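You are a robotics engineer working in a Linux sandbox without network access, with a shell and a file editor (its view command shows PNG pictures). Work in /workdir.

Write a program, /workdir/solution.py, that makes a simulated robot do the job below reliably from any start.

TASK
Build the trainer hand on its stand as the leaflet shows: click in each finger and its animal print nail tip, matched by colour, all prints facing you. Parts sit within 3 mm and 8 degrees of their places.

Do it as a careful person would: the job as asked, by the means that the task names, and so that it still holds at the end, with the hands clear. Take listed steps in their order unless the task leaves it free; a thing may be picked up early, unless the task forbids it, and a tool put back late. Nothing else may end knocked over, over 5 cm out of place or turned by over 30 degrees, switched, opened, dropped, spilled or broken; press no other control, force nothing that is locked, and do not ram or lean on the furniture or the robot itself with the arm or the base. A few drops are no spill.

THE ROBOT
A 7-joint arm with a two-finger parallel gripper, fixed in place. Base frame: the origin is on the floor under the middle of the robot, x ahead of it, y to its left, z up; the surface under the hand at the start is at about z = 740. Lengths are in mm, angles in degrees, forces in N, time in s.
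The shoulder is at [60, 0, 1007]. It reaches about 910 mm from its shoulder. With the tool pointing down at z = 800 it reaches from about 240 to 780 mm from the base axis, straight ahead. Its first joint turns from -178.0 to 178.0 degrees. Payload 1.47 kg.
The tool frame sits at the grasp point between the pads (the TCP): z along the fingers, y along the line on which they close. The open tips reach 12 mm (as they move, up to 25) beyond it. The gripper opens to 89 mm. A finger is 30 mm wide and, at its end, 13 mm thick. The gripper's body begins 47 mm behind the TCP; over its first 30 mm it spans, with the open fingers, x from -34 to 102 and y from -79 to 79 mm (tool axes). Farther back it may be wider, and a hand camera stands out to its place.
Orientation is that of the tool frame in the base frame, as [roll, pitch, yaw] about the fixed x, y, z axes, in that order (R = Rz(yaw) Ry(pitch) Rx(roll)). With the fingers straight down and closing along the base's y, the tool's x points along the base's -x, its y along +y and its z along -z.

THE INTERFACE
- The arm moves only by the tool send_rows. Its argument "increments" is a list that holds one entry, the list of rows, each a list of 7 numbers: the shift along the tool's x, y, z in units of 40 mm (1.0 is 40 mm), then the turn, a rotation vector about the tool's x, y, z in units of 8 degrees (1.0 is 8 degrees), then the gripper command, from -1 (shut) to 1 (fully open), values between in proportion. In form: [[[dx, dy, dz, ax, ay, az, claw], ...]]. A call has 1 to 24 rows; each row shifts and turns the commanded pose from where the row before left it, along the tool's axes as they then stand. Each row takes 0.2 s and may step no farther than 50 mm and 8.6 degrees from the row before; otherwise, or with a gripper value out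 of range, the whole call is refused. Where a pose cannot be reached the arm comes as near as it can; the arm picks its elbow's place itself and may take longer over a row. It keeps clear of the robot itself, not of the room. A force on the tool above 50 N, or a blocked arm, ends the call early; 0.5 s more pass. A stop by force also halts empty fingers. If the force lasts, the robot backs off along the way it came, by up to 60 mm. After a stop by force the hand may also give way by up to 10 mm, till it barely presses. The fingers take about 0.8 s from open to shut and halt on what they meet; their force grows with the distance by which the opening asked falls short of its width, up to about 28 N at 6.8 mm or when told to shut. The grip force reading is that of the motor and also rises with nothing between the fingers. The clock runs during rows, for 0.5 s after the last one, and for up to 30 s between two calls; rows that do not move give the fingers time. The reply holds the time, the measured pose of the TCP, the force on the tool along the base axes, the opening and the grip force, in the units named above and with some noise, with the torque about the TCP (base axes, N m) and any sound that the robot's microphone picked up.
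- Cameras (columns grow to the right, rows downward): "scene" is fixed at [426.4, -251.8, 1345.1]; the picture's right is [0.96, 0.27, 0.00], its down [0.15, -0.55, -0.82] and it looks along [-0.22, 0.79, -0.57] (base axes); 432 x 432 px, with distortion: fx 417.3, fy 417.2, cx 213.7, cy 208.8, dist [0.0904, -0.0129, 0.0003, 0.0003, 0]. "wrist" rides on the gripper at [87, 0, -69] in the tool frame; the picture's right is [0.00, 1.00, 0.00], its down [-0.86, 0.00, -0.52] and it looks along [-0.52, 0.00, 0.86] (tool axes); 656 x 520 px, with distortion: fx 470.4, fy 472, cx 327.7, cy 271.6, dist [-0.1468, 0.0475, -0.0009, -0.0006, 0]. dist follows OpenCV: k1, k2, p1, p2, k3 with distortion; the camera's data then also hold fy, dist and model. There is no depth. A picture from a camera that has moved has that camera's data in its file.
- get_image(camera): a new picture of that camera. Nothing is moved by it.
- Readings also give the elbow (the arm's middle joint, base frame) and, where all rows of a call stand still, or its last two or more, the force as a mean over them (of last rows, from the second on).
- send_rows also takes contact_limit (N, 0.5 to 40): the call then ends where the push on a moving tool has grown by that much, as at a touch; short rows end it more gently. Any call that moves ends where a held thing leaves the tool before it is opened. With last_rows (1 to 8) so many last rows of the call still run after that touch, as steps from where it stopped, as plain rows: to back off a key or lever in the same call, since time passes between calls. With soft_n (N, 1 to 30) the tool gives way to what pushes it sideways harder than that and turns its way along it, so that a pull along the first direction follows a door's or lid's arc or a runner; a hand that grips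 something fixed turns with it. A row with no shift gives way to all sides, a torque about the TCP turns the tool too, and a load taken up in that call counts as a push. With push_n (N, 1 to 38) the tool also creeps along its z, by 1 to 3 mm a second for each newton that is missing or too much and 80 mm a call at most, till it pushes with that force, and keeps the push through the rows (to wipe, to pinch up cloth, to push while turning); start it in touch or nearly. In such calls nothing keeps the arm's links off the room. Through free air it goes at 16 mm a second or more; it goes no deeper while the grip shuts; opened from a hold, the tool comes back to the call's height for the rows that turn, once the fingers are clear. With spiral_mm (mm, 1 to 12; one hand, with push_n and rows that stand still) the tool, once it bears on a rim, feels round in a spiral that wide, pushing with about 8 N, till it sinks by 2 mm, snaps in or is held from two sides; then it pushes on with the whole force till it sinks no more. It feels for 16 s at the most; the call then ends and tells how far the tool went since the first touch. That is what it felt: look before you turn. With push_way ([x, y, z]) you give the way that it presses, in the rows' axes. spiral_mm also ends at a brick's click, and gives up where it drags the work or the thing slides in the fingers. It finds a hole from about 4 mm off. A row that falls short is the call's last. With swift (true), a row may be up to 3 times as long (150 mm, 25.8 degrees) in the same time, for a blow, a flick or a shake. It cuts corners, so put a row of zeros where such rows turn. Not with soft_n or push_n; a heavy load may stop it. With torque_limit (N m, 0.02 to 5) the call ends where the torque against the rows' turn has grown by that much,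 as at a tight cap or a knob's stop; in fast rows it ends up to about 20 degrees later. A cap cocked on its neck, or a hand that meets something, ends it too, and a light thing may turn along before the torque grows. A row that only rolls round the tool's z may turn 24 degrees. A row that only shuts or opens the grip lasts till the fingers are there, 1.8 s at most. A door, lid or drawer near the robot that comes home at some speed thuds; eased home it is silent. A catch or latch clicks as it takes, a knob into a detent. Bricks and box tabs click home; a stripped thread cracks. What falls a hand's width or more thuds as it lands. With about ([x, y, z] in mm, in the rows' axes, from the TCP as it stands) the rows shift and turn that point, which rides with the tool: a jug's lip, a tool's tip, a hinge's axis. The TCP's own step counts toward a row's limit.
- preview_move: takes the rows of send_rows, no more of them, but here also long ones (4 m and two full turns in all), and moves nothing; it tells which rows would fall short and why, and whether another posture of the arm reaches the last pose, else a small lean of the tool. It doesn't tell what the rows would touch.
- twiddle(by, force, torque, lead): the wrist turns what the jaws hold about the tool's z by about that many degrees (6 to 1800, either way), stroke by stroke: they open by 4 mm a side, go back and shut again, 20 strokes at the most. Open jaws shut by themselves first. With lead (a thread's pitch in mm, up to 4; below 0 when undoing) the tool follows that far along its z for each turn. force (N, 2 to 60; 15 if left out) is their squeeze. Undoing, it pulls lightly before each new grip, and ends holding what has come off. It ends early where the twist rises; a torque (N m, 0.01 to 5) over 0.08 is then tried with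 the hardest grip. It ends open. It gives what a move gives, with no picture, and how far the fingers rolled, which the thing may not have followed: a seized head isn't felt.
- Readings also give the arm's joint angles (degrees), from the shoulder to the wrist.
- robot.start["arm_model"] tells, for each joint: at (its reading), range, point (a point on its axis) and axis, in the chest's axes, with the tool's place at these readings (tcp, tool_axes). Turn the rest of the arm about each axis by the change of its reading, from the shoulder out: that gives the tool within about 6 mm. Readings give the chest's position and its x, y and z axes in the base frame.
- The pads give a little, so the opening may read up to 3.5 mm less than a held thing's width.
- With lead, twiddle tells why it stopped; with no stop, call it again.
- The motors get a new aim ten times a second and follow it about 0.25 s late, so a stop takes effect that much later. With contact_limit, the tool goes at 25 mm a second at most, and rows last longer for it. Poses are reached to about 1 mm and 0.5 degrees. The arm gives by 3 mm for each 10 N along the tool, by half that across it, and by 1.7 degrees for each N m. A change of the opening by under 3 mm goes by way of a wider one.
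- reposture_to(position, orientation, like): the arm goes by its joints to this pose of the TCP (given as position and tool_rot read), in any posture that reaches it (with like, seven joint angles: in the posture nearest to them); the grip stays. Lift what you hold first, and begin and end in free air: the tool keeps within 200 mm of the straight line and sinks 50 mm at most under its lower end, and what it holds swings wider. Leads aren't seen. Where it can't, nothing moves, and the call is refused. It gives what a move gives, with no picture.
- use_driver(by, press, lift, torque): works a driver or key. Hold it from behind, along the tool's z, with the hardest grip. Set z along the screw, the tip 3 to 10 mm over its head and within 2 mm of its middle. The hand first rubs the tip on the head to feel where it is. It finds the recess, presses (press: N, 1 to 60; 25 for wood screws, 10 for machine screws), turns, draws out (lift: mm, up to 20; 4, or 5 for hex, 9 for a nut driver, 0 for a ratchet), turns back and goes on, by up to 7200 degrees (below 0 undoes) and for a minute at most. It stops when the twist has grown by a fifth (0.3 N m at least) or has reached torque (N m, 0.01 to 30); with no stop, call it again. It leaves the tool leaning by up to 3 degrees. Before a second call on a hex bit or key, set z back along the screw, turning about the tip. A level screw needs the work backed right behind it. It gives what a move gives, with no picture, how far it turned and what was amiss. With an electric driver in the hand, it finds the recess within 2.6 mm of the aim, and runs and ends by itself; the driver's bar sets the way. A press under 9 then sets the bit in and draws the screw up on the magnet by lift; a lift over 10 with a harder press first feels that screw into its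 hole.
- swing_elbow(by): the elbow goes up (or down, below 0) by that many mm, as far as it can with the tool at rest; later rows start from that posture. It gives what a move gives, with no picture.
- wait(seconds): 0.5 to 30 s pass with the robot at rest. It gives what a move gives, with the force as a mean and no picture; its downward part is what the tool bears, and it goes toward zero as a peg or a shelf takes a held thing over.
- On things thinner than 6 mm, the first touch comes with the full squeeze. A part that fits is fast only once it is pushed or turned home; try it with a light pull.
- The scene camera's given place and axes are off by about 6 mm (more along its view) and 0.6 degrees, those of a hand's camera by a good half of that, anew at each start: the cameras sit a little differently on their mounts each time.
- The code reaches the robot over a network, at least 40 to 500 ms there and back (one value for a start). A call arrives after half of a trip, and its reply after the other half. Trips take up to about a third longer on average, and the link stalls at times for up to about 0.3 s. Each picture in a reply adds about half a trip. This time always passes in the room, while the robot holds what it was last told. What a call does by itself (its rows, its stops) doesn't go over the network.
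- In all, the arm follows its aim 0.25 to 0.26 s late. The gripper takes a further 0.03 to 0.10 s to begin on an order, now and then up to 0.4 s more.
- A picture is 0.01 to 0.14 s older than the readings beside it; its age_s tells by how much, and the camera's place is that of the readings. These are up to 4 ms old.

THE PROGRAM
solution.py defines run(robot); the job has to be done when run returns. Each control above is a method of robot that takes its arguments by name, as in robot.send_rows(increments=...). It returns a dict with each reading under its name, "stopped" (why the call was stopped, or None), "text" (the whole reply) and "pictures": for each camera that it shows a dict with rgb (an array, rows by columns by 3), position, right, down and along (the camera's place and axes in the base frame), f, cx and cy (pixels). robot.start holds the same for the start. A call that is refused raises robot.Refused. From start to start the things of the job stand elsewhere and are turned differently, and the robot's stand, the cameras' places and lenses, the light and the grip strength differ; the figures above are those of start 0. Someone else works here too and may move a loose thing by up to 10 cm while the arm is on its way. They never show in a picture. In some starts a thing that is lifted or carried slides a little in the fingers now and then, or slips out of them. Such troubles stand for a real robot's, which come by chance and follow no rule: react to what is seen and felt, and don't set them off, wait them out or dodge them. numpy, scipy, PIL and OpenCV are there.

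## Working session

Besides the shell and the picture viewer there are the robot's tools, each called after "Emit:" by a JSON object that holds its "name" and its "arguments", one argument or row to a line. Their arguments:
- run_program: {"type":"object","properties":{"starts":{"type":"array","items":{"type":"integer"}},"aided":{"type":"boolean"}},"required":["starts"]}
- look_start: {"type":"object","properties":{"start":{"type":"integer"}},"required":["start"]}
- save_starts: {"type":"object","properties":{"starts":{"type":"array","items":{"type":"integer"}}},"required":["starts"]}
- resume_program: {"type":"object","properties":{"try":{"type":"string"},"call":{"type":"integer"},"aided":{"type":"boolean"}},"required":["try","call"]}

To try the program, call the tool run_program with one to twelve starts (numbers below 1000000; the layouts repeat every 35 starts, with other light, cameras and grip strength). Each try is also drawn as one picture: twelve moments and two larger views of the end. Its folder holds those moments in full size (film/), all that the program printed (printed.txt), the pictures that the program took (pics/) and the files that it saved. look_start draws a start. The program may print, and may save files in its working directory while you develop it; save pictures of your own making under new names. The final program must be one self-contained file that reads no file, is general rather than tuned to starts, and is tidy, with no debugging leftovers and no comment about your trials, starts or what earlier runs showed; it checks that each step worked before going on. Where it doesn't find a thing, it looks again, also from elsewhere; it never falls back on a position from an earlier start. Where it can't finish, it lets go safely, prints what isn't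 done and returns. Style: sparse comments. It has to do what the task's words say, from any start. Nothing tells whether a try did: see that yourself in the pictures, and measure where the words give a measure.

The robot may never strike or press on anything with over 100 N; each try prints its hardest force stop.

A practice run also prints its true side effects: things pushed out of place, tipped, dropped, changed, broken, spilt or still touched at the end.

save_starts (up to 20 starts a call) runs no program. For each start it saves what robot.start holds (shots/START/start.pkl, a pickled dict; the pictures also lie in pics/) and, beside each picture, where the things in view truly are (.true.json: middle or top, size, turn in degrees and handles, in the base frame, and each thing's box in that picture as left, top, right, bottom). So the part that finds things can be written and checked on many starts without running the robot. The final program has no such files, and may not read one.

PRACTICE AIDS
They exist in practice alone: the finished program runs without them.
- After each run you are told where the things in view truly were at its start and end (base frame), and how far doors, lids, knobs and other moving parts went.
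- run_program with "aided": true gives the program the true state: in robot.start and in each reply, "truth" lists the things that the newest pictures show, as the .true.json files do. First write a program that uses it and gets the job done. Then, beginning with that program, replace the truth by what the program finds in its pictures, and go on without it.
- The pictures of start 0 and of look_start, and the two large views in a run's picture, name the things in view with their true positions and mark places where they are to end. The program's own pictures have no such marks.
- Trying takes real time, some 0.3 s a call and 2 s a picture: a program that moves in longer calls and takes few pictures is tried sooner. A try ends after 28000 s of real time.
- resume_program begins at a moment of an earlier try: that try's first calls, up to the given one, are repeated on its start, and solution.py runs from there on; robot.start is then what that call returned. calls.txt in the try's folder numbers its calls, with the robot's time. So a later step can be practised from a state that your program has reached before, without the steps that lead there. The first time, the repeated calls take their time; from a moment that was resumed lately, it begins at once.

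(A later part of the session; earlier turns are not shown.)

```bash
cd /workdir/dev; cat src/e_bench.py
```

```text
# ---------------------------------------------------------------- what is on the table

ON_TABLE = np.array([3, 3, 0.4, 0.15, 0.15, 4])
IN_SEAT = np.array([1.5, 1.5, 0.8, 1.5, 1.5, 6])
LOOSE = np.array([3, 3, 1.5, 8, 8, 8])
IN_HAND = np.array([3, 1.5, 3, 4, 5, 4])
BY_THE_EDGES = np.array([0.8, 0.8, 0.8, 3, 5, 3])
SQUARE_IN_HAND = np.array([2, 1.2, 3, 2, 3, 0.5])
MOUNT_DOUBT = np.array([4, 4, 6, 0.5, 0.5, 0.5])
CELL = 5.0


def spun(T, yaw):
    return T @ upright([0, 0, 0], yaw)


def leanings(T):
    """Poses of a nail tip that stands at T or leans in that slot."""
    T, pivot = upright(T[:3, 3], bearing(T[:, 0])), pose(-UP * NAIL_TAB / 2)
    return [T @ pivot @ pose(R=turn(X, a) @ turn(Y, b)) @ inv(pivot) 
            for a, b in product((0, 14, -14, 30, -30), (0, 14, -14))]


def peg_yaw(view, stand):
    """The direction in which the bright top of the stand's peg is longest."""
    xy = np.mgrid[-15:15.1:0.5, -15:15.1:0.5].reshape(2, -1).T
    uv = view.project(np.c_[xy, np.full(len(xy), STAND_PEG - 2)] + stand[:3, 3])
    u, v = np.clip(uv + 0.5, 0, view.size - 1).astype(int).T
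    light = view.image[v, u].sum(1)
    dark, bright = np.percentile(light, [40, 90])
    weights = np.clip((light - dark) / (bright - dark + 1) * 4 - 1, 1e-6, 1)
    return bearing(np.linalg.eigh(np.cov(xy.T, aweights=weights))[1][:, 1])


class Bench:
    def __init__(self):
        self.stand = Thing("stand", stand_mesh())
        self.finger_holder = Thing("finger holder", holder_mesh(FINGER_HOLDER))
        self.tip_holder = Thing("tip holder", holder_mesh(TIP_HOLDER))
        self.palm = Thing("palm", palm_mesh(), rolls=(0, 180, 90, 270))
        face_down = [-7.5 * np.sign(bend[-1]) for bend in FINGER_BENDS]
        self.fingers = [Thing(name, finger_mesh(c), c, (face_down[c], 180, 60, 300, 120, 240), False)
                        for c, name in enumerate(FINGER_NAMES)]
        self.nails = [Thing(name + " nail tip", nail_mesh(c), c, (0, 180), False) for c, name in enumerate(PRINT_NAMES)]
        white_last = [YELLOW, ORANGE, GREEN, PINK, WHITE]
        self.things = [self.stand, self.finger_holder, self.tip_holder, self.palm]
        self.things += [self.fingers[c] for c in white_last] + [self.nails[c] for c in white_last]
        self.room, self.ghosts, self.handled = np.zeros((0, 3)), {}, {}

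    def known(self, *but):
        return [t for t in self.things if t.T is not None and t not in but]

    def cloud(self, *but):
        return np.vstack([self.room] + [t.cloud for t in self.known(*but) if not t.held])

    def hazards(self):
        """All that the arm keeps clear of: also the last places of things that have not been found again."""
        return np.vstack([self.cloud()] + [apply(T, t.points) for t, (_, T) in self.ghosts.items() if t.T is None])

    def join(self):
        """A palm that sits on the stand is one thing with it from then on."""
        if self.palm.base is self.stand:
            self.palm.put(self.palm.T)
            self.stand.put(self.palm.T @ pose(-UP * STAND_TOP), self.palm)
            self.stand.fast = True

    def home(self, part):
        """What the part belongs on, and its pose there in that thing's frame."""
        if part is self.palm:
            return self.stand, pose([0, 0, STAND_TOP])
        if part in self.fingers:
            return self.palm, pose(SOCKETS[part.colour])
        return self.fingers[part.colour], pose(slot_of(part.colour))

    def holes(self, part, yaws=(0,)):
        """The free holes of the part's holder, as (holder, pose)."""
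        holder, pitch = (self.finger_holder, FINGER_PITCH) if part in self.fingers else (self.tip_holder, TIP_PITCH)
        if part.colour is None or holder.T is None:
            return []
        holes = [holder.T @ pose([k * pitch, 0, HOLDER_TOP]) for k in range(-2, 3)]
        others = [t for t in self.known(part) if t.base is holder]
        return [(holder, spun(T, yaw)) for T in holes for yaw in yaws if all(distance(T, t.T) > 10 for t in others)]

    def seats(self, part):
        """The (base, pose) places to try first: where the thing last was on the table, the stand, or its holder."""
        last = [self.ghosts[part]] if part in self.ghosts and self.ghosts[part][0] is None else []
        if part is self.palm and self.stand.T is not None:
            return last + [(self.stand, self.stand.T @ upright(UP * STAND_TOP, yaw)) for yaw in range(0, 360, 6)]
        if part in self.handled and part in self.nails:
            return last + [(holder, T) for holder, hole in self.holes(part, (0, 180)) for T in leanings(hole)]
        return last + self.holes(part, (0, 180)[:1 + (part in self.handled)])

    def favour(self, part, base, T):
        """A part that is found in its holder more likely stands upright, and faces as it did when it was last there."""
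        if base is None or part not in self.handled:
            return 0
        return 0.05 * (T[2, 2] > 0.999) + 0.05 * T[:, 0] @ self.handled[part][:, 0]

    def doubt(self, thing):
        if thing.held:
            return SQUARE_IN_HAND if thing.held.square else BY_THE_EDGES if thing in self.nails else IN_HAND
        return IN_SEAT if thing.base and thing.standing else ON_TABLE if thing.T[2, 2] > 0.999 else LOOSE

    def sights(self, thing, views):
        others = [t for t in self.known(thing) if t.main != DARK or thing.main == DARK]
        sights = [(view, view.unexplained(others)) for view in views]
        if thing.main == DARK:
            for _, labels in sights:
                labels[(labels <= SKIN) & (labels != WHITE)] = UNKNOWN
        return sights

    def fit(self, thing, views, base, T, reaches=(10, 6, 3, 2, 2)):
        """Fits the thing from that pose on; gives the share of its edges that were found, and the pose."""
        thing.base, thing.T = base, T
        return refine([(thing, views, self.doubt(thing))], self.known(), reaches)[0], thing.T

    def resting_places(self, thing, spots):
        """Each way in which the thing may rest, with the spots where it may: on the table, on a low thing, or leaning."""
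        if thing is self.palm and self.stand.fast:
            yield pose(UP * STAND_TOP), spots
            return
        yield from ((rest, spots) for rest in thing.rests)
        lows = [t for t in self.known() if t.main == DARK and thing.main != DARK and len(spots)]
        if lows:
            away = cKDTree(np.vstack([t.cloud[:, :2] for t in lows])).query(spots)[0]
            rests = [rest for rest in thing.rests if rest[2, 2] < 0.9][:2]
            yield from ((shifted(rest, UP * (STAND_TOP + HOLDER_TOP) / 2), spots[away < 5]) for rest in rests)
            for rest, pitch in product(rests, (1, -1, 2, -2)):
                T = pose(R=turn(X, pitch * 600 / (thing.mesh.radius + 5))) @ rest
                yield shifted(T, -UP * apply(T, thing.mesh.V)[:, 2].min()), spots[away < thing.mesh.radius]

    def locate(self, thing, views, spots):
        """Looks for the thing in its seats and over the spots; True if it is found."""
        thing.put(None)
        sights, fits, top = self.sights(thing, views), [(0, 0, None, None)], 0
        for rest, spots in [(None, spots), *self.resting_places(thing, spots)]:
            lenient = 0.55 if rest is None and thing in self.nails else 1
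            options = self.seats(thing) if rest is None else [(None, T) for T in search(thing, rest, spots, sights)]
            scores = likeness(thing, np.array([T for _, T in options]), sights) if options else np.zeros(0)
            top = scores.max(initial=max(top, 0.13 * lenient))
            for k in [k for k in np.argsort(-scores)[:2 if lenient == 1 else 8] if scores[k] > 0.6 * top]:
                share, T = self.fit(thing, views, *options[k])
                score = likeness(thing, T[None], sights)[0]
                merit = share + 0.15 * score + self.favour(thing, *options[k])
                fits += [(merit, share, options[k][0], T)] * int(share > 0.45 * lenient and score > 0.15 * lenient)
            if max(fit[1] for fit in fits) > 0.68:
                break
        _, share, base, T = max(fits, key=lambda fit: fit[0])
        backwards = share and thing.main == DARK and T[:2, 1] @ T[:2, 3] < 0
        thing.put(spun(T, 180) if backwards else T, base)
        thing.views = list(views)
        return T is not None

    @staticmethod
    def slides(thing, view):
        """Poses that the held thing may have slid to in the jaws."""
        T, P = thing.T, thing.cloud
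        pivot = pose(P[np.argsort(norm(P - UP * (tip_reach(view.opening) - 8), axis=1))[:len(P) // 5]].mean(0))
        down, swing = -view.tool[2, :3] * [1, 0, 1], unit(np.cross(Y, T[:3, 2]))
        slides = [pose(down * by, turn(Y, tilt)) for by, tilt in product((0, 4, 8), (0, 10, -10, 22, -22))][1:]
        slides += [pose(R=turn(swing, by)) for by in (7, -7, 15, -15) if not thing.held.square]
        slides += [pose(down * 7, turn(X, by)) for by in (10, -10, 20, -20) if thing.main < SKIN and thing.held.square]
        return [pivot @ slide @ inv(pivot) @ T for slide in slides]

    def look_alikes(self, thing):
        """Poses that look much like the thing's from afar."""
        T = thing.T
        if thing.base is self.finger_holder:
            return [spun(T, 180)]
        if thing.colour is not None and thing.base is None and not thing.held:
            rolls = bearing(T[2, 1::-1]) + np.arange(0, 360, 30) if thing in self.fingers else (0, 180)
            core, rests = thing.points.mean(0), thing.rests[:1] + [thing.lying(roll) for roll in rolls]
            rests = [spun(np.eye(4), bearing(T[:, 2]) - bearing(rest[:, 2])) @ rest for rest in rests]
            return [shifted(rest, apply(T, core) - apply(rest, core)) for rest in rests]
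        return []

    def inspect(self, thing, views, look_alikes=False):
        """Refits the thing to the views; gives the share of its edges that they show."""
        if thing.standing and not thing.held:
            thing.T = upright(thing.T[:3, 3], bearing(thing.T[:, 0]))
        start, options = thing.T, self.look_alikes(thing) if look_alikes else []
        slides = self.slides(thing, views[0]) if thing.held else leanings(start) * (thing.base is self.tip_holder)
        fits = [self.fit(thing, views, thing.base, T) for T in [start] + options]
        if max(fit[0] for fit in fits) < 0.7 and len(views) == 1:
            fits += [self.fit(thing, views, thing.base, start, (40, 6, 3, 2))]
        fits += [self.fit(thing, views, thing.base, T) for T in slides * int(max(fit[0] for fit in fits) < 0.6)]
        near = [k == 0 or (k <= len(options) and angle(start, T) < 15) for k, (_, T) in enumerate(fits)]
        merits = [share + 0.04 if same else share * (share > 0.5 or not thing.held) for (share, _), same in zip(fits, near)]
        best = fits[int(np.argmax(merits))][1]
        share, thing.T = self.fit(thing, views, thing.base, best, (3, 2, 2))
        return share

    def shows(self, thing, view):
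        """Whether the view has the thing's colour where it should be."""
        P, N, material = thing.probes[0]
        T = view.parent(thing) @ thing.T
        facing = (unit(apply(T, P)) * (N @ T[:3, :3].T)).sum(1) < -0.3
        found = view.read(view.labels, apply(T, P[facing]))
        return np.mean((found == material[facing]) | ((found == DARK) & (thing.main == WHITE))) > 0.45

    def gone(self, view):
        """The things in whose place the view shows mostly bare table."""
        labels = view.unexplained([])
        for thing in self.known(*self.nails):
            found = view.read(labels, apply(view.parent(thing), thing.cloud))
            if not thing.held and (found == TOP).sum() > 0.6 * max((found != UNKNOWN).sum(), 0.5 * len(found)):
                yield thing

    def lose(self, thing):
        """Forgets where the thing is, with all that is fast to it or sits on it."""
        self.ghosts.update({t: (t.base, t.T) for t in self.known() if not t.held})
        thing = thing.root
        for rider in self.things:
            if rider.base and rider.base.root is thing and not rider.fast:
                self.lose(rider)
        if not thing.held:
            thing.put(None)

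    def calibrate(self, views):
        """Fits the camera's mount to the jaws in these views and to all that has been seen."""
        jaws = Thing("jaws", views[0].hand)
        jaws.put(np.eye(4), held=True)
        targets = [(t, t.views, self.doubt(t)) for t in self.known() if t.views and t not in self.nails]
        if targets:
            return refine(targets + [(jaws, views[:2], np.full(6, 0.2))], self.known(), (5, 3, 2, 2), MOUNT_DOUBT)
        view, shifts = views[0], np.mgrid[-10:11, -10:11, -14:15].reshape(3, -1).T
        grey = cv2.GaussianBlur(np.mean([v.image[..., 1] for v in views], 0), (0, 0), 2)
        P, _, normal, _ = outline(view, jaws, [], 6)
        u, v = np.moveaxis(np.clip(view.pixels(P - shifts[:, None]), 0, view.size - 1).astype(int), -1, 0)
        down, right = np.gradient(grey)
        contrast = np.sqrt(abs(right[v, u] * normal[:, 0] + down[v, u] * normal[:, 1])).sum(1)
        view.mount[:] = view.mount @ pose(shifts[contrast.argmax()])
        return refine([(jaws, views, np.full(6, 0.01))], [], (5, 3, 2), MOUNT_DOUBT * [1, 1, 1, 0.01, 0.01, 0.01])


def ground(sights, xy):
    """Which of the places show bare table in some view, and which show something else in any."""
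    points = np.c_[xy.reshape(-1, 2), np.full(xy.size // 2, TABLE)]
    found = np.array([view.read(labels, apply(inv(view.T), points)) for view, labels in sights])
    return (found == TOP).any(0).reshape(xy.shape[:-1]), (found != UNKNOWN).any(0).reshape(xy.shape[:-1])


class Table:
    """The table's top as a grid: rows go from the front edge to the back, columns to the left."""

    def __init__(self, views):
        sights = [(view, view.unexplained([])) for view in views]
        xy = np.moveaxis(np.mgrid[-400:1100:CELL, -300:1200:CELL], 0, -1)
        hull = cv2.convexHull(xy[self.largest(ground(sights, xy)[0])].astype(np.float32))[:, 0]
        sides = np.roll(hull, -1, 0) - hull
        front = sides[np.argmin(hull[:, 0] * sides[:, 1] - hull[:, 1] * sides[:, 0])]
        self.yaw = wrap(bearing(front))
        self.back, self.left = heading(self.yaw + 90)[:2], heading(self.yaw + 180)[:2]
        depth, side = np.mgrid[(hull @ self.back).min():1050:CELL, -700:(hull @ self.left).max():CELL]
        self.xy = depth[..., None] * self.back + side[..., None] * self.left
        self.bare = self.largest(ground(sights, self.xy)[0])
        self.spots = self.xy[cv2.distanceTransform((~self.bare).astype(np.uint8), cv2.DIST_L2, 5) * CELL < 70]

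    def inland(self, xy):
        """How far the places are from the table's front and left edges."""
        return np.minimum((xy - self.xy[0, 0]) @ self.back, (self.xy[0, -1] - xy) @ self.left)

    @staticmethod
    def largest(mask):
        mask = cv2.morphologyEx(mask.astype(np.uint8), cv2.MORPH_OPEN, np.ones((3, 3)))
        _, labels, stats, _ = cv2.connectedComponentsWithStats(mask)
        return labels == 1 + stats[1:, cv2.CC_STAT_AREA].argmax() if len(stats) > 1 else labels < 0

    def obstacles(self, views, things):
        """Points on all that is not kit: it rises behind the last bare place, and a wall ends the table."""
        bare, seen = ground([(view, view.unexplained(things)) for view in views], self.xy)
        in_view = ground([(view, view.unexplained([])) for view in views], self.xy)[1]
        kit = cKDTree(np.vstack([t.cloud[:, :2] for t in things])).query(self.xy, distance_upper_bound=12)[0] < 12
        taken = ~(self.largest(bare) | kit | (in_view & ~seen))
        taken[:4] = False
        taken = cv2.morphologyEx(taken.astype(np.uint8), cv2.MORPH_OPEN, np.ones((3, 3))) > 0
        rows = np.arange(len(taken))[:, None]
        height = np.minimum(20 + 1.5 * CELL * (rows - np.maximum.accumulate(rows * ~taken)), 270)
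        some = np.zeros_like(taken)
        some[::2, ::2] = True
        some &= taken & (norm(self.xy, axis=2) < 1050) & (self.xy[..., 1] > -100)
        rim = some & (cv2.erode(taken.astype(np.uint8), np.ones((5, 5))) == 0)
        points = [np.c_[self.xy[some], TABLE + height[some]]]
        points += [np.c_[self.xy[rim & (height > z)], np.full((rim & (height > z)).sum(), TABLE + z)] for z in range(5, 270, 15)]
        wall = self.xy[0, -1] + np.arange(-300, 700, 25)[:, None] * self.back
        return np.vstack(points + [np.c_[wall, np.full(len(wall), TABLE + z)] for z in range(10, 700, 25)])
```

```bash
cat /tmp/lg /tmp/part.sh /tmp/om /tmp/q10.py; cd /workdir/dev; cat harness.py; ls /workdir; ls /workdir/tries | tail -20
```

```text
#!/bin/bash
# lg run from to : compact log (routine lines dropped unless ALL=1)
grep -n "" /workdir/runs/$1/out.txt | sed -n "${2:-1},${3:-99999}p" | { if [ -z "$ALL" ]; then grep -v -E "see#[0-9]+ .* 0\.[6-9][0-9] d\[-?[01]\.[0-9] -?[01]\.[0-9] -?[01]\.[0-9]\] r\[-?[0-3]\.[0-9] -?[0-3]\.[0-9] -?[0-4]\.[0-9]\]|contact_limit': 3\} dz-?[01]\.[0-9] .*\{\}$|'push_n': 1\}"; else cat; fi; } | sed -E "s/,? ?.hardest press.*//; s/ f\[[^]]*\] m\[[^]]*\]//; s/'stopped': 'stopped in row ([0-9]+): (.{0,16})[^']*'?/stop\1 \2/; s/\{'contact_limit': ([0-9.]+)\}/cl\1/; s/ +/ /g; s/ nail tip/N/g; s/ finger//g; s/-0\.0([] ])/0\1/g; s/([[ ])0\.0([] ])/\10\2/g; s/^([0-9]+): +[^A-Z!]/ \x01&/; s/^ \x01[0-9]+: +/ /; s/['(){}]//g; s/ \]/]/g" | cut -c1-${W:-140}
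#!/bin/bash
# part run name [max] : the story of one part
awk -v n="$2" '/^[A-Z_]+ /{on=(index($0,n)>0)} on||index($0,n)>0{print NR":"$0}' /workdir/runs/$1/out.txt | grep -v -E "see#[0-9]+ (finger holder|palm|tip holder|stand) 0\.[5-9]" | sed -E "s/,? ?.hardest press.*//; s/ f\[[^]]*\] m\[[^]]*\]//; s/'stopped': 'stopped in row ([0-9]+): (.{0,10})[^']*'?/stop\1 \2/; s/\{'contact_limit': ([0-9.]+)\}/cl\1/; s/ +/ /g; s/ nail tip/N/g; s/ finger//g; s/-0\.0([] ])/0\1/g; s/([[ ])0\.0([] ])/\10\2/g; s/^[0-9]+: +([^A-Z!])/ \1/; s/['(){}]//g; s/ \]/]/g; s/ [0-9.]+s$//" | awk '{k=$0; if(k!=p)print; p=k}' | cut -c1-${W:-130} | sed -n "${3:-1},${4:-70}p"
#!/bin/bash
# om cols run:n run:n ...
/tmp/py - "$@" <<'P'
import cv2,sys,numpy as np
c=int(sys.argv[1]); ims=[]
for a in sys.argv[2:]:
    r,ns=a.split(':')
    for n in ns.split(','):
        im=cv2.imread('/workdir/runs/%s/o%03d.jpg'%(r,int(n))); im=cv2.resize(im,(1600//c if c>3 else 520,)*2,interpolation=cv2.INTER_AREA)
        cv2.putText(im,r[-3:]+' '+n,(5,20),0,.6,(255,255,255),2); ims.append(im)
while len(ims)%c: ims.append(ims[0]*0)
cv2.imwrite('/tmp/m.jpg',np.vstack([np.hstack(ims[i:i+c]) for i in range(0,len(ims),c)]))
P
import sys; sys.path.insert(0,'/workdir/dev')
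from harness import *
run,a,b,name=sys.argv[1],int(sys.argv[2]),int(sys.argv[3]),sys.argv[4]
L=spied(run)
for i in range(a,b+1):
    n,kw,r=L[i]
    tr=[(x['centre'],x['yaw'],x['tilt']) for x in r.get('truth',[]) if name in x['name']]
    if 'position' in r: print(i,n[:6],len(kw.get('increments',[[]])[0]),r['clock'],r['position'],r['tool_rot'],r['opening'],(r['stopped'] or '')[:40],r.get('heard') or '',np.round(r['joint angles']).astype(int).tolist() if len(sys.argv)>5 else '',tr)
    else: print(i,n,tr)
from lib import *
import pickle,time,sys
np.set_printoptions(suppress=True,precision=2,linewidth=200)
CAL=pickle.load(open('/workdir/dev/cal.pkl','rb'))
def truth_cloud(T,skip=()):
    C=[]
    for n,t in T.items():
        if any(s in n for s in skip): continue
        h=np.array(t['size'])/2
        if t['tilt']>30: h=h[[0,2,1]]
        P=box_cloud(-h,h,8 if h.max()<150 else 20)
        if 'leaflet' in n: P=P[P[:,2]<(P[:,1]+h[1])/h[1]*h[2]*1.3-h[2]+15]
        C.append(P@turn(UP,t['yaw']).T+t['centre'])
    return np.vstack(C)
def down(p,yaw): return pose(p,turn(UP,yaw)@np.diag([1.,-1,-1]))
def overlay(view,things,others=()):
    im=(np.clip(view.rgb.astype(float)*1.5/255,0,1)**0.85*255).astype(np.uint8); im=cv2.resize(im,None,fx=2,fy=2,interpolation=cv2.INTER_CUBIC)
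    for t in things:
        P,uv,n,_=outline(view,t,list(things)+list(others),4)
        for p in uv*2+.5: cv2.circle(im,(int(p[0]*16),int(p[1]*16)),14,(0,255,255),-1,cv2.LINE_AA,4)
    return im
def brief(A):
    r=A.reply; extra={k:v for k,v in r.items() if k not in('text','pictures','truth','clock','position','tool_rot','force','moment','opening','gripper_force','joint angles','elbow','chest position','chest axes','mean force','arm_model') and v is not None and not k.startswith('joints allow') and not k.startswith('stopped in') and not k.startswith('hardest') and not k.startswith('stops so')}
    extra={k[:40]:str(v)[:(45 if k=='stopped' and 'as much' in v else 200)] for k,v in extra.items()}
    return '%.0fs p%s f%s m%s o%.1f %s'%(r['clock'],r['position'],A.force.round(1),r['moment'],r['opening'],extra)
TRUE={}
class Spy:
    def __init__(s,robot): s._r=robot; s.start=robot.start; s.Refused=robot.Refused; s.n=0; s.f=open('spy.pkl','wb'); s.dump(('start',{},robot.start))
    def dump(s,x):
        r=dict(x[2])
        if 'pictures' in r: r['pictures']={k:dict(p,rgb=cv2.imencode('.png',p['rgb'])[1]) for k,p in r['pictures'].items()}
        pickle.dump((x[0],x[1],r),s.f); s.f.flush()
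    def __getattr__(s,n):
        def call(**kw):
            try: r=getattr(s._r,n)(**kw)
            except s.Refused as e: print('REFUSED',n,str(e)[:150]); raise
            s.n+=1; s.dump((n,kw,r)); TRUE.update({t['name'].replace('trainer ','').replace('hand ',''):(s.n,t) for t in r.get('truth') or []}); return r
        return call
def spied(run):
    import glob
    f=open(glob.glob(f'/workdir/runs/{run}*/spy.pkl')[0],'rb'); L=[]
    while True:
        try: L.append(pickle.load(f))
        except Exception: break
        for p in L[-1][2].get('pictures',{}).values(): p['rgb']=cv2.imdecode(p['rgb'],1)
    return L
def tool_of(r): return pose(r['position'],Rotation.from_euler('xyz',r['tool_rot'],degrees=True).as_matrix())
def views_of(run,mount=None):
    mount=np.eye(4) if mount is None else mount; V=[]; o=89; T={}; tint=np.zeros(3)
    for n,kw,r in spied(run):
        o=r.get('opening',o)
        for t in r.get('truth',[]): T.setdefault(t['name'],t)
        if n=='get_image' and 'wrist' in r['pictures']: V.append(View(r['pictures']['wrist'],o,mount,tint))
    tint[:]=table_tint(V[:5])
    return V,T
def true_things(T):
    out=[]
    def add(n,mesh,Tm,c=None): t=Thing(n,mesh,c); t.T=Tm; out.append(t)
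    for n,t in T.items():
        c=np.array(t['centre']); U=upright([*c[:2],740],t['yaw'])
        if n=='hand stand': add(n,stand_mesh(),U)
        if n=='trainer palm': add(n,palm_mesh(),U@pose([14.5,0,0]))
        if n=='finger holder': add(n,holder_mesh(FINGER_HOLDER),U)
        if n=='tip holder': add(n,holder_mesh(TIP_HOLDER),U)
        for i in range(5):
            if n=='trainer '+FINGER_NAMES[i]:
                m=finger_mesh(i); R=turn(UP,t['yaw'])@turn(X,t['tilt'])
                add(n,m,pose(c-R@(m.middle-[0,0,.6]),R),i)
            if n==PRINT_NAMES[i]+' nail tip': add(n,nail_mesh(i),shifted(U,UP*20),i)
    return out
class Done(BaseException): pass
class Replay:
    class Refused(Exception): pass
    def __init__(s,run,upto=10**9): s.L=spied(run); s.start=s.L[0][2]; s.n=0; s.upto=upto
    def __getattr__(s,n):
        def call(**kw):
            s.n+=1
            if s.n>=min(len(s.L),s.upto+1): raise Done()
            assert s.L[s.n][0]==n,(s.n,n,s.L[s.n][0]); return s.L[s.n][2]
        return call
def state_of(J):
    return dict(things={t.name:(t.local,t.base and t.base.name,t.held,t.fast) for t in J.bench.things},table=J.table,room=J.bench.room.astype(np.float32),mount=J.arm.mount.copy(),tint=J.arm.tint,
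        load=J.load and J.load.name,rest=J.rest,aim=J.arm.aim,width=J.arm.width,reply={k:v for k,v in J.arm.reply.items() if k not in('pictures','text','truth')},surveys=J.surveys,failed=J.failed)
def restore(J,S):
    by={t.name:t for t in J.bench.things}
    for n,(T,b,h,f) in S['things'].items(): t=by[n]; t.local,t.base,t.held,t.fast=T,by.get(b),h,f
    J.table,J.bench.room,J.arm.tint,J.load,J.rest,J.surveys=S['table'],S['room'],S['tint'],by.get(S['load']),S['rest'],S['surveys']
    J.failed=S.get('failed',[]); J.stale=False; J.arm.mount[:]=S['mount']; J.arm.read(S['reply']); J.arm.aim,J.arm.width=S['aim'],S['width']; return J
dev
pics
runs
shots
solution.py
start0ls: cannot access '/workdir/tries': No such file or directory
```

```bash
cd /workdir/dev; cat exp10.py; cat exp9.py; cat /tmp/q3.py /tmp/w1.py
```

```text
from exp9 import *
def fromtruth(J,nail):
    t=TRUE[nail.name][1]; T=upright([*t['centre'][:2],TABLE],t['yaw']+180)@nail.rests[1]
    nail.put(shifted(T,(np.array(t['centre'])-apply(T,nail.mesh.middle))*[1,1,0]))
def attempt(J,nail,way,z,tilt,mode):
    A,B=J.arm,J.bench; fromtruth(J,nail); rest=nail.T; up=rest[2,:3]; level=unit(np.cross(up,UP)); name='%s z%d t%d %s'%(way,z,tilt,mode)
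    closing=level if way=='w' else unit(UP-up*up[2]); gs=[]
    for side,t in product((1,-1),(tilt,-tilt) if way=='l' else (tilt,)):
        g=grasp_at(nail,UP*z,side*closing,up,t,-np.sign(t)*mode.get('x',13),1,0)
        tool=rest@g.T
        if way=='l':
            piv=pose(nail.middle); tool=piv@pose(R=turn(np.cross(UP,-rest[:3,2]),mode.get('roll',0)))@inv(piv)@tool
        g.T=inv(rest)@shifted(tool,-UP*hand_heights(tool,g.width)[:2].min()); g.touch=True; gs.append(g)
    g=J.planner(nail).easiest(rest,gs)
    if g is None: log('RESULT',name,'infeasible',len(gs)); return
    tool=nail.T@g.T; A.width=opening=g.width+8; J.go(shifted(tool,UP*20))
    A.settle(shifted(tool,UP*4))
    hit=not A.line(shifted(tool,-UP*4),.7,contact_limit=1.5); z0=A.T[2,3]; h0=hand_heights(A.T,opening)[:2].min()
    if 'press' in mode: A.line(shifted(A.aim,-UP*mode['press']),1,1)
    f0=A.force.copy(); z1=A.T[2,3]
    if 'soft' in mode: A.grip(g.width-mode['soft'],3)
    else: A.grip(0,2)
    o1,z2,f1=A.opening,A.T[2,3],A.force.copy(); low=A.aim
    A.line(shifted(A.aim,UP*25),5,1); o2=A.opening; A.picture()
    log('RESULT',name,'UP' if TRUE[nail.name][1]['centre'][2]>750 else '--','w%.1f'%g.width,'hit',hit,'h0 %.1f'%h0,'dz %.1f %.1f'%(z1-z0,z2-z0),'f',fm(f0),fm(f1),'open %.1f %.1f g%.0f'%(o1,o2,A.reply['gripper_force']),true(nail))
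    if TRUE[nail.name][1]['centre'][2]>750:
        back=(J.home-np.array(TRUE[nail.name][1]['centre']))*[1,1,0]; A.line(shifted(A.aim,back),10)
        A.line(pose([*A.aim[:2,3],z0+1],low[:3,:3]),5,contact_limit=3); A.grip(opening); A.line(shifted(A.aim,UP*30),10); A.picture()
def run(robot):
    robot=setup(robot); J=Job(robot); J.survey(); nail=J.bench.nails[ORANGE]; lay(J,nail); J.home=nail.middle
    V=[('l',11,t,m) for t in (0,30,45) for m in (dict(roll=1.5,soft=2.5),dict(roll=1.5,soft=2.5,press=1.5),dict(roll=1.5),dict(roll=1.5,press=1.5),dict(soft=2.5),dict(soft=4),{})]
    V+=[('w',z,t,dict(m)) for z,t in ((11,0),(19,50),(23,50)) for m in (dict(soft=1.5),dict(soft=3,press=1.5))]
    for v in V:
        try: attempt(J,nail,*v)
        except Trouble as e: log('RESULT',v,'trouble',e); J.back_off()
import devrun
from devrun import *
def setup(robot):
    devrun.OUT=open('out.txt','w'); robot=Spy(robot); instrument(); return robot
def lay(J,nail,face=1):
    A,B=J.arm,J.bench
    pl=J.planner(nail); g=pl.easiest(nail.T,[g for g in top_grasps(B,nail) if g.cost==0])
    J.take(nail,g,lambda:g); A.line(shifted(A.aim,UP*HOVER),10)
    pl=J.planner(nail); spot=pl.clearings(nail.rests[0])[0][1]; p=apply(spot,nail.mesh.middle)
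    best=None
    for yaw in range(0,360,30):
        T=upright([p[0],p[1],TABLE+9],yaw)@pose(R=turn(X,-30*face)); tool=T@inv(nail.T); q=A.kin.postures(tool)
        if q and hand_gap(tool,10,B.cloud())>20 and (best is None or A.kin.strain(q[0])<best[0]): best=A.kin.strain(q[0]),tool,T
    J.go(shifted(best[1],UP*40)); A.line(best[1],5); A.grip(14,2); J.load=None
    T=best[2]; nail.put(upright([p[0],p[1],TABLE],bearing(T[:,0]))@pose(R=turn(X,-90*face)))
    A.line(shifted(A.aim,UP*60),10); J.examine(nail)
def attempt(J,nail,name,way,z,tilt,mode):
    A,B=J.arm,J.bench; rest=nail.T; up=rest[2,:3]; level=unit(np.cross(up,UP))
    closing=level if way=='w' else unit(UP-up*up[2])
    gs=low_grasps(nail,rest,UP*z,closing,(tilt,),0,align=0) if way=='w' else low_grasps(nail,rest,UP*z,closing,(tilt,-tilt),0,align=0)
    g=J.planner(nail).easiest(rest,gs)
    if g is None: log('RESULT',name,'infeasible',len(gs)); return
    J.approach(nail,g,lambda:g); face=nail.T[2,1]
    tool=nail.T@g.T; A.width=opening=g.width+12
    A.settle(shifted(tool,UP*30)); A.line(shifted(tool,UP*5),5,contact_limit=3); A.settle(shifted(tool,UP*4))
    hit=not A.line(shifted(tool,-UP*4),.7,contact_limit=1.5); z0=A.T[2,3]; h0=hand_heights(A.T,opening)[:2].min()
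    if 'press' in mode: A.line(shifted(A.aim,-UP*mode['press']),1,1)
    if 'up' in mode: A.line(shifted(A.aim,UP*mode['up']),1,1)
    f0=A.force.copy(); z1=A.T[2,3]
    if 'soft' in mode: A.grip(g.width-mode['soft'],3)
    else: A.grip(0,2)
    o1,z2,f1=A.opening,A.T[2,3],A.force.copy(); low=A.aim
    A.line(shifted(A.aim,UP*25),5,1); o2=A.opening; A.picture()
    log('RESULT',name,'face%.1f'%face,'w%.1f'%g.width,'hit',hit,'h0 %.1f'%h0,'dz %.1f %.1f'%(z1-z0,z2-z0),'f',fm(f0),fm(f1),'open %.1f %.1f'%(o1,o2),true(nail))
    A.line(pose([*low[:2,3],z0+1],low[:3,:3]),5,contact_limit=3); A.grip(opening); A.line(shifted(A.aim,UP*HOVER),10)
def run(robot):
    robot=setup(robot); J=Job(robot); J.survey(); nail=J.bench.nails[ORANGE]; lay(J,nail)
    V=[('len0','l',11,0,{}),('len25','l',11,25,{}),('len45','l',11,45,{}),('w0','w',11,0,{}),('w0press3','w',11,0,dict(press=3)),('w0press6','w',11,0,dict(press=6)),
       ('w0soft2','w',11,0,dict(soft=2)),('w0soft2press2','w',11,0,dict(soft=2,press=2)),('w50press3','w',19.5,50,dict(press=3)),('w50press6','w',19.5,50,dict(press=6)),('w50soft2','w',19.5,50,dict(soft=2,press=1.5)),
       ('w50z23','w',23,50,{}),('w50z25','w',25,50,{}),('w50z15','w',15,50,dict(press=2)),('len0','l',11,0,dict(up=.6)),('len25','l',11,25,{}),('len35','l',11,35,{})]
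    for v in V:
        try:
            if nail.T is None: J.survey(); J.examine(nail)
            attempt(J,nail,*v)
        except Trouble as e: log('RESULT',v[0],'trouble',e); J.back_off()
import sys; sys.path.insert(0,'/tmp')
from w1 import *
def explain(J,goal):
    A=J.arm; kin=A.kin; cloud=J.bench.hazards(); ends=kin.postures(goal); load=J.load
    print('goal',goal[:3,3],'tilt',np.degrees(np.arccos(-goal[2,2])).round(),'ends',[np.degrees(q).round() for q in ends],'q',np.degrees(A.q).round())
    print('first',A.gap(A.aim,A.q,cloud,load),'last',[A.gap(goal,q,cloud,load) for q in ends], 'hand',hand_gap(goal,A.width,cloud),'links',[kin.links_gap(q,cloud) for q in ends],'nogh',[A.gap(goal,q,J.bench.cloud(),load) for q in ends])
    for lift in (30,60,100,150,200,260):
        B=kin.drawn_in(shifted(goal,UP*lift)); q=kin.track(B,ends[0])
        print(lift,B[:3,3]-goal[:3,3],None if q is None else (np.degrees(q).round(),round(hand_gap(B,A.width,cloud)),round(kin.links_gap(q,cloud))))
    print(A.route(goal,cloud,load) is not None)
if __name__=='__main__':
    J,v,L=state('026_start143',520); p=J.bench.nails[1]; g=J.moves(p)[0][0]; tool=p.T@g.T; J.arm.width=J.widest(p,tool,g)
    explain(J,shifted(tool,UP*HOVER))
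    J,v,L=state('026_start143',951); p=J.bench.nails[0]; tool,by=J.planner(p).drag(); J.arm.width=0
    explain(J,shifted(tool,UP*HOVER))
import sys; sys.path.insert(0,'/tmp')
from h1 import *
from d4 import why,tau,C
import glob
def state(run,call):
    calls=sorted(int(f.split('state')[-1][:-4]) for f in glob.glob(f'/workdir/runs/{run}/state*.pkl'))
    return load(run,min(c for c in calls if c>=call))
if __name__=='__main__':
    J,v,L=state(sys.argv[1],int(sys.argv[2])); B=J.bench
    p=next(t for t in B.things if t.name.startswith(sys.argv[3])); P=J.planner(p); G=lying_grasps(B,p,p.T)
    print(p.middle,p.T[2,:3],len(G))
    for g in G:
        w=why(P,p.T,g); tool=p.T@g.T
        if w not in('reach',) or len(sys.argv)>4: print(w,'t%d w%.0f c%.1f tilt%.0f reach%.0f'%(tau(g),g.width,g.cost,np.degrees(np.arccos(-tool[2,2])),norm(J.arm.kin.wrist(tool))),end=' | ')
```

```bash
cd /workdir/dev; ls /workdir/runs | grep 029; /tmp/part.sh 029_start146 leopard 1 60; echo; /tmp/part.sh 029_start149 snake 1 60
```

```text
029_start140
029_start143
029_start146
029_start149
 locate leopardN [407 291 770], -68, [0.00 -0.00 1.00], tip holder TRUE@17 [407 290 771] y-67 t0
 plan leopardN [thumb t12 w4 c0.8]
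183:TAKE leopardN @642s call 301
 see#48 leopardN 0.89 d[-0.9 -0.8 -0.1] r[0.3 0.5 2.4] 
 plan leopardN [thumb t12 w4 c0.8]
 cl3 dz-0.8 659s p[404.9, 294.7, 803.6] o23.3 
  dz0.1 666s p[404.9, 295.1, 803.5] o2.8 
188:DROP leopardN f0.18 [364 340 991]
  dz0.1 674s p[364.6, 340.0, 990.8] o0.2 
 locate leopardN False TRUE@336 [304 321 742] y-53 t89
 locate leopardN [304 322 741], 128, [-0.03 1.00 0.02], None TRUE@336 [304 321 742] y-53 t89
199:EXAMINE leopardN @714s call 336
 locate leopardN [304 321 741], -53, [-0.02 -1.00 0.06], None TRUE@342 [304 321 742] y-53 t89
 see#50 leopardN 0.90 d[0 0 -0.1] r[0.2 -0.2 0.8] 
 plan leopardN [table t87 w36 c0.0]
203:TAKE leopardN @724s call 342
 see#51 leopardN 0.83 d[0.1 0 0.1] r[-2.0 0.5 1.7] 
 plan leopardN [table t88 w36 c0.0]
 cl3 dz0.3 738s p[304.1, 321.1, 774.0] o48.5 
 cl1.5 dz2.7 742s p[303.9, 321.4, 767.4] o48.5 stop11 the force 
  dz1.4 744s p[304.0, 322.1, 768.8] o35.7 
209:PLACE leopardN @745s call 352
 see#52 leopardN 0.81 d[0.7 -0.2 0.6] r[0.2 -0.3 -0.1] held
 cl3 dz0.2 760s p[67.4, 539.5, 776.1] o35.7 
212:EXAMINE leopardN @764s call 361
 locate leopardN [84 547 741], 160, [0.02 -1.00 -0.02], None TRUE@370 [83 547 742] y160 t89
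 see#52 leopardN 0.88 d[0 -0.1 -0.2] r[0.2 -0.1 -1.3] 
 plan leopardN [table t90 w36 c0.0]
216:TAKE leopardN @779s call 370
 see#53 leopardN 0.90 d[0.7 -0.2 -0.2] r[-1.0 0 0] 
 plan leopardN [table t90 w36 c0.0]
 cl3 dz-0.2 797s p[72.9, 551.1, 770.5] o48.3 
 cl1.5 dz3.4 802s p[73.2, 550.9, 765.1] o48.3 stop9 the force 
  dz0.8 804s p[72.9, 551.0, 765.9] o35.9 
222:PLACE leopardN @806s call 383
223: !! TROUBLE the leopardN slipped out 812s p[79.0, 547.0, 905.0] o0.0 stopped: the held thing left the tool; the commanded pose
 locate leopardN False TRUE@404 [84 573 742] y-163 t90
 locate leopardN [84 574 742], -163, [-0.01 1.00 -0.05], None TRUE@404 [84 573 742] y-163 t90
233:EXAMINE leopardN @854s call 404
 locate leopardN [84 573 741], -163, [-0.05 1.00 -0.02], None TRUE@412 [84 573 742] y-163 t90
 see#55 leopardN 0.86 d[0 0 0] r[-0.1 0 -0.1] 
 plan leopardN [table t90 w14 c0.3, tip holder t33 w14 c0.0, thumb t12 w4 c0.8]
237:TAKE leopardN @870s call 412
 see#56 leopardN 0.92 d[0 -0.1 0.3] r[1.0 -0.5 1.2] 
 plan leopardN [table t91 w14 c0.3, tip holder t34 w14 c0.0, thumb t12 w4 c0.8]
 cl3 dz-0.4 888s p[84.2, 573.4, 769.8] o26.6 
 cl1.5 dz4.0 891s p[84.1, 573.2, 765.2] o26.6 stop7 the force 
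  dz0.1 893s p[84.2, 573.2, 765.3] o13.1 
243:PLACE leopardN @894s call 423
 see#57 leopardN 0.65 d[0.6 -0.2 0.7] r[-0.3 0.1 -0.1] held
 cl3 dz0.9 908s p[101.8, 561.4, 770.7] o13.1 
 cl3 dz1.3 910s p[101.9, 561.5, 765.1] o13.1 
 cl3 dz5.4 911s p[102.1, 560.6, 765.2] o13.1 stop2 the force 
248:EXAMINE leopardN @915s call 435
 locate leopardN [103 563 741], -13, [-0.07 1.00 -0.02], None TRUE@445 [102 562 742] y-13 t90
 see#57 leopardN 0.88 d[0 0.0 -0.1] r[-0.1 0 0] 
 plan leopardN [tip holder t33 w14 c0.0, thumb t12 w4 c0.8]
252:TAKE leopardN @931s call 445
 see#58 leopardN 0.88 d[0.2 0.9 0.1] r[-4.1 -0.3 1.0] 
 plan leopardN [tip holder t29 w14 c0.0, thumb t12 w4 c0.8]

 locate snakeN [365 227 771], -61, [-0.00 -0.00 1.00], tip holder TRUE@16 [366 227 771] y-60 t0
 plan snakeN [ring t0 w3 c0.0]
431:TAKE snakeN @1379s call 808
 see#102 snakeN 0.95 d[-0.8 -0.6 0] r[0.1 -0.3 -2.3] 
 plan snakeN [ring t0 w3 c0.0]
 cl3 dz2.9 1394s p[360.4, 223.9, 808.1] o22.7 
  dz-0.7 1400s p[360.2, 223.2, 803.5] o2.7 
436:DROP snakeN f0.00 [359 224 850]
  dz-0.1 1405s p[358.5, 223.5, 849.1] o0.0 
 locate snakeN False TRUE@844 [398 266 742] y142 t89
 locate snakeN [397 265 741], -39, [0.01 1.00 -0.01], None TRUE@844 [398 266 742] y142 t89
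447:EXAMINE snakeN @1443s call 844
 locate snakeN [398 266 742], 142, [0.04 -1.00 0.00], None TRUE@850 [398 266 742] y142 t89
 see#104 snakeN 0.81 d[0 0.0 0] r[0.3 0 -0.9] 
 plan snakeN []
 plan tigerN [middle t12 w4 c1.1]
 plan snakeN [table t89 w36 c0.0, table t89 w36 c0.0]
472:TAKE snakeN @1521s call 889
 see#109 snakeN 0.79 d[-0.6 -0.3 -0.3] r[1.4 1.0 -0.3] 
 plan snakeN []
475: !! TROUBLE a closer look shows no way to grip the snakeN 1533s p[400.4, 263.2, 813.0] o42.9 
 plan snakeN []
483:DRAG snakeN @1549s call 900
 cl3 dz0.5 1563s p[397.5, 264.5, 776.5] o0.1 
 cl1.5 dz4.8 1571s p[397.4, 266.0, 767.8] o0.1 stop12 the force 
 push_n: 3 dz-0.1 1572s p[406.2, 268.3, 767.7] o0.1 
 push_n: 3 dz0.0 1574s p[414.9, 270.6, 767.7] o0.1 
 push_n: 3 dz0.0 1575s p[423.4, 272.5, 767.7] o0.1 
 push_n: 3 dz-0.2 1577s p[432.0, 275.2, 767.5] o0.1 
 push_n: 3 dz0.2 1579s p[440.4, 278.1, 767.7] o0.1 
 push_n: 3 dz-0.1 1580s p[448.8, 280.6, 767.6] o0.1 
 push_n: 3 dz0.2 1582s p[457.4, 283.0, 767.8] o0.1 
 push_n: 3 dz0.0 1583s p[466.2, 285.0, 767.8] o0.1 
494:EXAMINE snakeN @1585s call 917
 locate snakeN [465 284 741], 142, [-0.05 -1.00 0.01], None TRUE@923 [466 284 742] y142 t89
 see#109 snakeN 0.92 d[0 0 0] r[-0.1 0 0.6] 
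 plan snakeN [table t89 w36 c0.0]
498:TAKE snakeN @1593s call 923
 see#110 snakeN 0.96 d[-0.5 0.8 -0.2] r[1.3 -1.2 -0.4] 
 plan snakeN [table t88 w36 c0.0]
 cl3 dz0.1 1610s p[467.0, 283.4, 773.7] o48.0 
 cl1.5 dz3.1 1615s p[467.5, 283.8, 767.7] o48.0 stop10 the force 
  dz0.9 1616s p[468.4, 283.4, 768.6] o36.0 
504:PLACE snakeN @1618s call 936
505: !! TROUBLE the snakeN slipped out 1623s p[467.1, 285.9, 829.9] o0.0 stopped: the held thing left the tool; the commanded pose
 locate snakeN False TRUE@957 [450 261 742] y164 t90
 locate snakeN [449 260 742], 164, [0.02 1.00 -0.02], None TRUE@957 [450 261 742] y164 t90
515:EXAMINE snakeN @1657s call 957
 locate snakeN [449 260 742], 164, [-0.05 1.00 -0.01], None TRUE@962 [450 261 742] y164 t90
 see#112 snakeN 0.94 d[0 0 0] r[-0.1 0 -0.5] 
 plan snakeN [tip holder t33 w14 c0.0, ring t0 w3 c0.0]
519:TAKE snakeN @1666s call 962
 see#113 snakeN 0.92 d[-0.3 -0.2 0] r[-3.7 0 2.0] 
 plan snakeN [tip holder t29 w14 c0.0, ring t0 w3 c0.0]
 cl3 dz-0.5 1680s p[454.6, 280.6, 770.8] o25.7 
 cl1.5 dz4.0 1686s p[454.9, 279.6, 766.3] o25.7 stop8 the force 
  dz0.0 1687s p[454.9, 279.6, 766.3] o13.7 
525:PLACE snakeN tip holder @1688s call 975
 see#115 snakeN 0.73 d[-0.2 0 0.2] r[-3.3 0.2 -0.1] held
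 cl3 dz0.6 1698s p[357.1, 265.0, 804.7] o13.7 
```

```bash
cd /workdir/dev; /tmp/part.sh 029_start146 leopard 61 75; /tmp/py /tmp/q10.py 029_start146 452 464 leopard j | cut -c1-220; echo; /tmp/part.sh 029_start149 snake 61 70;  /tmp/py /tmp/q10.py 029_start149 973 1000 snake | cut -c1-220
```

```text
 cl3 dz1.2 945s p[97.7, 543.3, 772.5] o25.6 
 cl1.5 dz3.8 949s p[98.0, 542.6, 766.1] o25.6 stop7 the force 
  dz0.0 950s p[98.0, 542.5, 766.1] o13.6 
258:PLACE leopardN tip holder @952s call 457
259: !! TROUBLE the arm did not get there 959s p[96.3, 539.4, 1084.4] o13.6 
260:PLACE leopardN tip holder @959s call 459
261: !! TROUBLE the arm did not get there 959s p[96.3, 539.4, 1084.4] o13.6 
262:PLACE leopardN tip holder @959s call 459
263: !! TROUBLE the arm did not get there 959s p[96.3, 539.4, 1084.4] o13.6 
264:PUT_DOWN leopardN @959s call 459
265:PLACE leopardN @959s call 459
266: !! TROUBLE the arm did not get there 972s p[113.0, 520.9, 1161.1] o13.6 
267: !! TROUBLE the arm did not get there 972s p[113.0, 520.9, 1161.1] o13.6 
268:PUT_DOWN leopardN @972s call 460
269:PLACE leopardN @972s call 460
452 send_r 5 944.8 [97.7, 543.3, 772.5] [-179.8, -57.0, 76.4] 25.6   [115, 45, -23, 141, 10, -56, 20] [([102.0, 562.0, 742.0], -13.0, 90)]
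453 send_r 2 945.9 [97.7, 543.3, 771.1] [-179.9, -56.9, 76.5] 25.6   [114, 45, -23, 141, 10, -56, 20] [([102.0, 562.0, 742.0], -13.0, 90)]
454 send_r 2 947.0 [97.7, 543.2, 770.0] [-179.9, -56.9, 76.5] 25.6   [115, 46, -24, 140, 9, -56, 21] [([102.0, 562.0, 742.0], -13.0, 90)]
455 send_r 12 949.2 [98.0, 542.6, 766.1] [-179.9, -56.9, 76.5] 25.6 stopped in row 7: the force on the tool   [115, 47, -24, 140, 9, -56, 21] [([102.0, 562.0, 742.0], -13.0, 90)]
456 send_r 2 950.5 [98.0, 542.5, 766.1] [-179.9, -56.9, 76.5] 13.6   [115, 47, -24, 140, 9, -56, 21] [([103.0, 562.0, 742.0], -13.0, 90)]
457 send_r 5 952.2 [98.1, 542.5, 810.3] [-179.9, -56.9, 76.6] 13.6   [117, 37, -26, 144, 9, -52, 18] [([103.0, 562.0, 786.0], -13.0, 90)]
458 send_r 9 956.7 [95.8, 539.9, 1071.6] [179.7, -57.2, 77.2] 13.6   [135, -5, -30, 123, 104, -26, -91] [([100.0, 559.0, 1047.0], -13.0, 90)]
459 send_r 1 959.4 [96.3, 539.4, 1084.4] [-179.8, -57.0, 76.8] 13.6   [135, -6, -31, 120, 112, -26, -101] [([101.0, 559.0, 1060.0], -13.0, 90)]
460 repost 0 972.3 [113.0, 520.9, 1161.1] [-157.8, -62.2, 57.7] 13.6   [130, -17, -26, 119, 114, -25, -102] [([114.0, 544.0, 1140.0], -12.0, 97)]
461 send_r 15 979.9 [104.6, 551.3, 988.9] [-169.8, -60.2, 68.0] 0.1 stopped in row 8: the held thing left th thud, thud [128, 3, -36, 147, 20, -30, -4] [([122.0, 1005.0, 742.0], -84.0, 89)]
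462 send_r 3 981.2 [105.5, 550.7, 1020.4] [-169.7, -60.3, 67.8] 0.1   [130, -3, -33, 144, 36, -26, -20] [([122.0, 1005.0, 742.0], -84.0, 89)]
463 send_r 1 982.2 [105.5, 551.0, 1040.2] [-169.7, -60.3, 67.8] 0.1   [128, -5, -29, 141, 49, -24, -33] [([122.0, 1005.0, 742.0], -84.0, 89)]
464 repost 0 984.5 [227.5, 484.0, 1074.3] [179.9, -41.3, 71.1] 0.1   [70, -19, 1, 137, 1, 21, -1] [([122.0, 1005.0, 742.0], -84.0, 89)]

  dz1.0 1708s p[357.2, 264.2, 803.1] o0.0 stop2 the held t
 cl1.8 dz-0.5 1711s p[358.2, 264.8, 793.6] o0.0 heard: thud, thud, thud
531: !! TROUBLE the snakeN slipped out 1711s p[358.2, 264.8, 793.6] o0.0 heard: thud, thud, thud
 locate snakeN False TRUE@1011 [188 205 2] y134 t89
 plan snakeN []
 locate snakeN False TRUE@1087 [188 205 2] y134 t89
 plan snakeN []
 locate snakeN False TRUE@1198 [188 205 2] y134 t89
 plan snakeN []
 locate snakeN False TRUE@1215 [188 205 2] y134 t89
973 send_r 12 1685.6 [454.9, 279.6, 766.3] [-179.9, -57.0, -105.9] 25.7 stopped in row 8: the force on the tool    [([450.0, 261.0, 742.0], 164.0, 90)]
974 send_r 2 1687.0 [454.9, 279.6, 766.3] [-179.9, -57.0, -105.9] 13.7    [([450.0, 261.0, 742.0], 165.0, 90)]
975 send_r 5 1688.5 [455.1, 279.9, 810.8] [179.3, -57.1, -105.2] 13.7    [([450.0, 261.0, 786.0], 165.0, 90)]
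976 send_r 1 1690.7 [455.9, 277.4, 839.9] [179.2, -57.2, -105.1] 13.7    [([450.0, 258.0, 815.0], 165.0, 90)]
977 repost 0 1695.0 [359.4, 265.9, 841.3] [179.8, 29.8, 31.5] 13.7    [([339.0, 253.0, 820.0], -59.0, 3)]
978 send_r 3 1696.2 [359.1, 264.0, 823.4] [179.8, 29.7, 31.7] 13.7    [([339.0, 252.0, 802.0], -59.0, 3)]
979 get_image [([339.0, 252.0, 802.0], -59.0, 3)]
980 send_r 4 1698.1 [357.1, 265.0, 804.7] [179.6, 26.0, 31.8] 13.7    [([338.0, 253.0, 782.0], -59.0, 7)]
981 send_r 2 1699.0 [356.8, 264.8, 803.2] [179.6, 26.1, 31.8] 13.7    [([338.0, 253.0, 781.0], -59.0, 7)]
982 send_r 2 1700.0 [358.3, 265.3, 803.4] [179.1, 26.3, 31.6] 13.7    [([340.0, 253.0, 781.0], -59.0, 7)]
983 send_r 2 1701.0 [358.1, 265.4, 803.5] [179.6, 26.4, 32.2] 13.7    [([339.0, 253.0, 781.0], -58.0, 6)]
984 send_r 2 1701.9 [357.1, 264.0, 802.3] [179.6, 26.4, 31.7] 13.7    [([338.0, 252.0, 780.0], -59.0, 6)]
985 send_r 2 1702.9 [358.3, 264.1, 803.5] [179.6, 26.4, 31.7] 13.7    [([339.0, 252.0, 781.0], -59.0, 6)]
986 send_r 2 1703.8 [358.2, 264.8, 803.0] [179.6, 26.4, 32.2] 13.7    [([339.0, 253.0, 780.0], -58.0, 6)]
987 send_r 2 1704.8 [357.0, 265.7, 801.4] [179.6, 26.4, 31.7] 13.7    [([338.0, 254.0, 779.0], -59.0, 6)]
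988 send_r 2 1705.7 [358.2, 264.4, 801.4] [179.6, 26.3, 31.6] 13.7    [([340.0, 253.0, 779.0], -59.0, 7)]
989 send_r 2 1706.7 [357.2, 265.4, 801.9] [179.1, 26.6, 31.9] 13.7    [([338.0, 253.0, 780.0], -58.0, 6)]
990 send_r 2 1708.0 [357.2, 264.2, 803.1] [179.6, 26.3, 32.2] 0.0 stopped in row 2: the held thing left th   [([194.0, 157.0, 535.0], -45.0, 58)]
991 send_r 13 1711.2 [358.2, 264.8, 793.6] [179.6, 26.3, 32.2] 0.0  thud, thud, thud  [([188.0, 205.0, 2.0], 134.0, 89)]
992 send_r 3 1712.3 [358.0, 265.4, 822.9] [179.6, 26.3, 32.2] 0.0    [([188.0, 205.0, 2.0], 134.0, 89)]
993 send_r 1 1713.1 [359.7, 265.5, 844.4] [179.6, 26.3, 32.2] 0.0    [([188.0, 205.0, 2.0], 134.0, 89)]
994 send_r 4 1714.9 [359.9, 267.6, 994.1] [179.4, 26.3, 32.0] 88.8    [([188.0, 205.0, 2.0], 134.0, 89)]
995 repost 0 1717.1 [68.9, 512.1, 1074.2] [179.7, -40.9, 89.3] 88.8    [([188.0, 205.0, 2.0], 134.0, 89)]
996 send_r 2 1718.1 [69.1, 512.1, 1073.9] [179.8, -40.9, 89.2] 88.8    [([188.0, 205.0, 2.0], 134.0, 89)]
997 get_image [([188.0, 205.0, 2.0], 134.0, 89)]
998 send_r 7 1720.3 [285.7, 459.4, 1070.8] [-179.8, -41.1, 63.8] 88.8    [([188.0, 205.0, 2.0], 134.0, 89)]
999 get_image [([188.0, 205.0, 2.0], 134.0, 89)]
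1000 send_r 7 1722.4 [458.5, 319.6, 1071.0] [-179.8, -41.1, 39.0] 88.8    [([188.0, 205.0, 2.0], 134.0, 89)]
```

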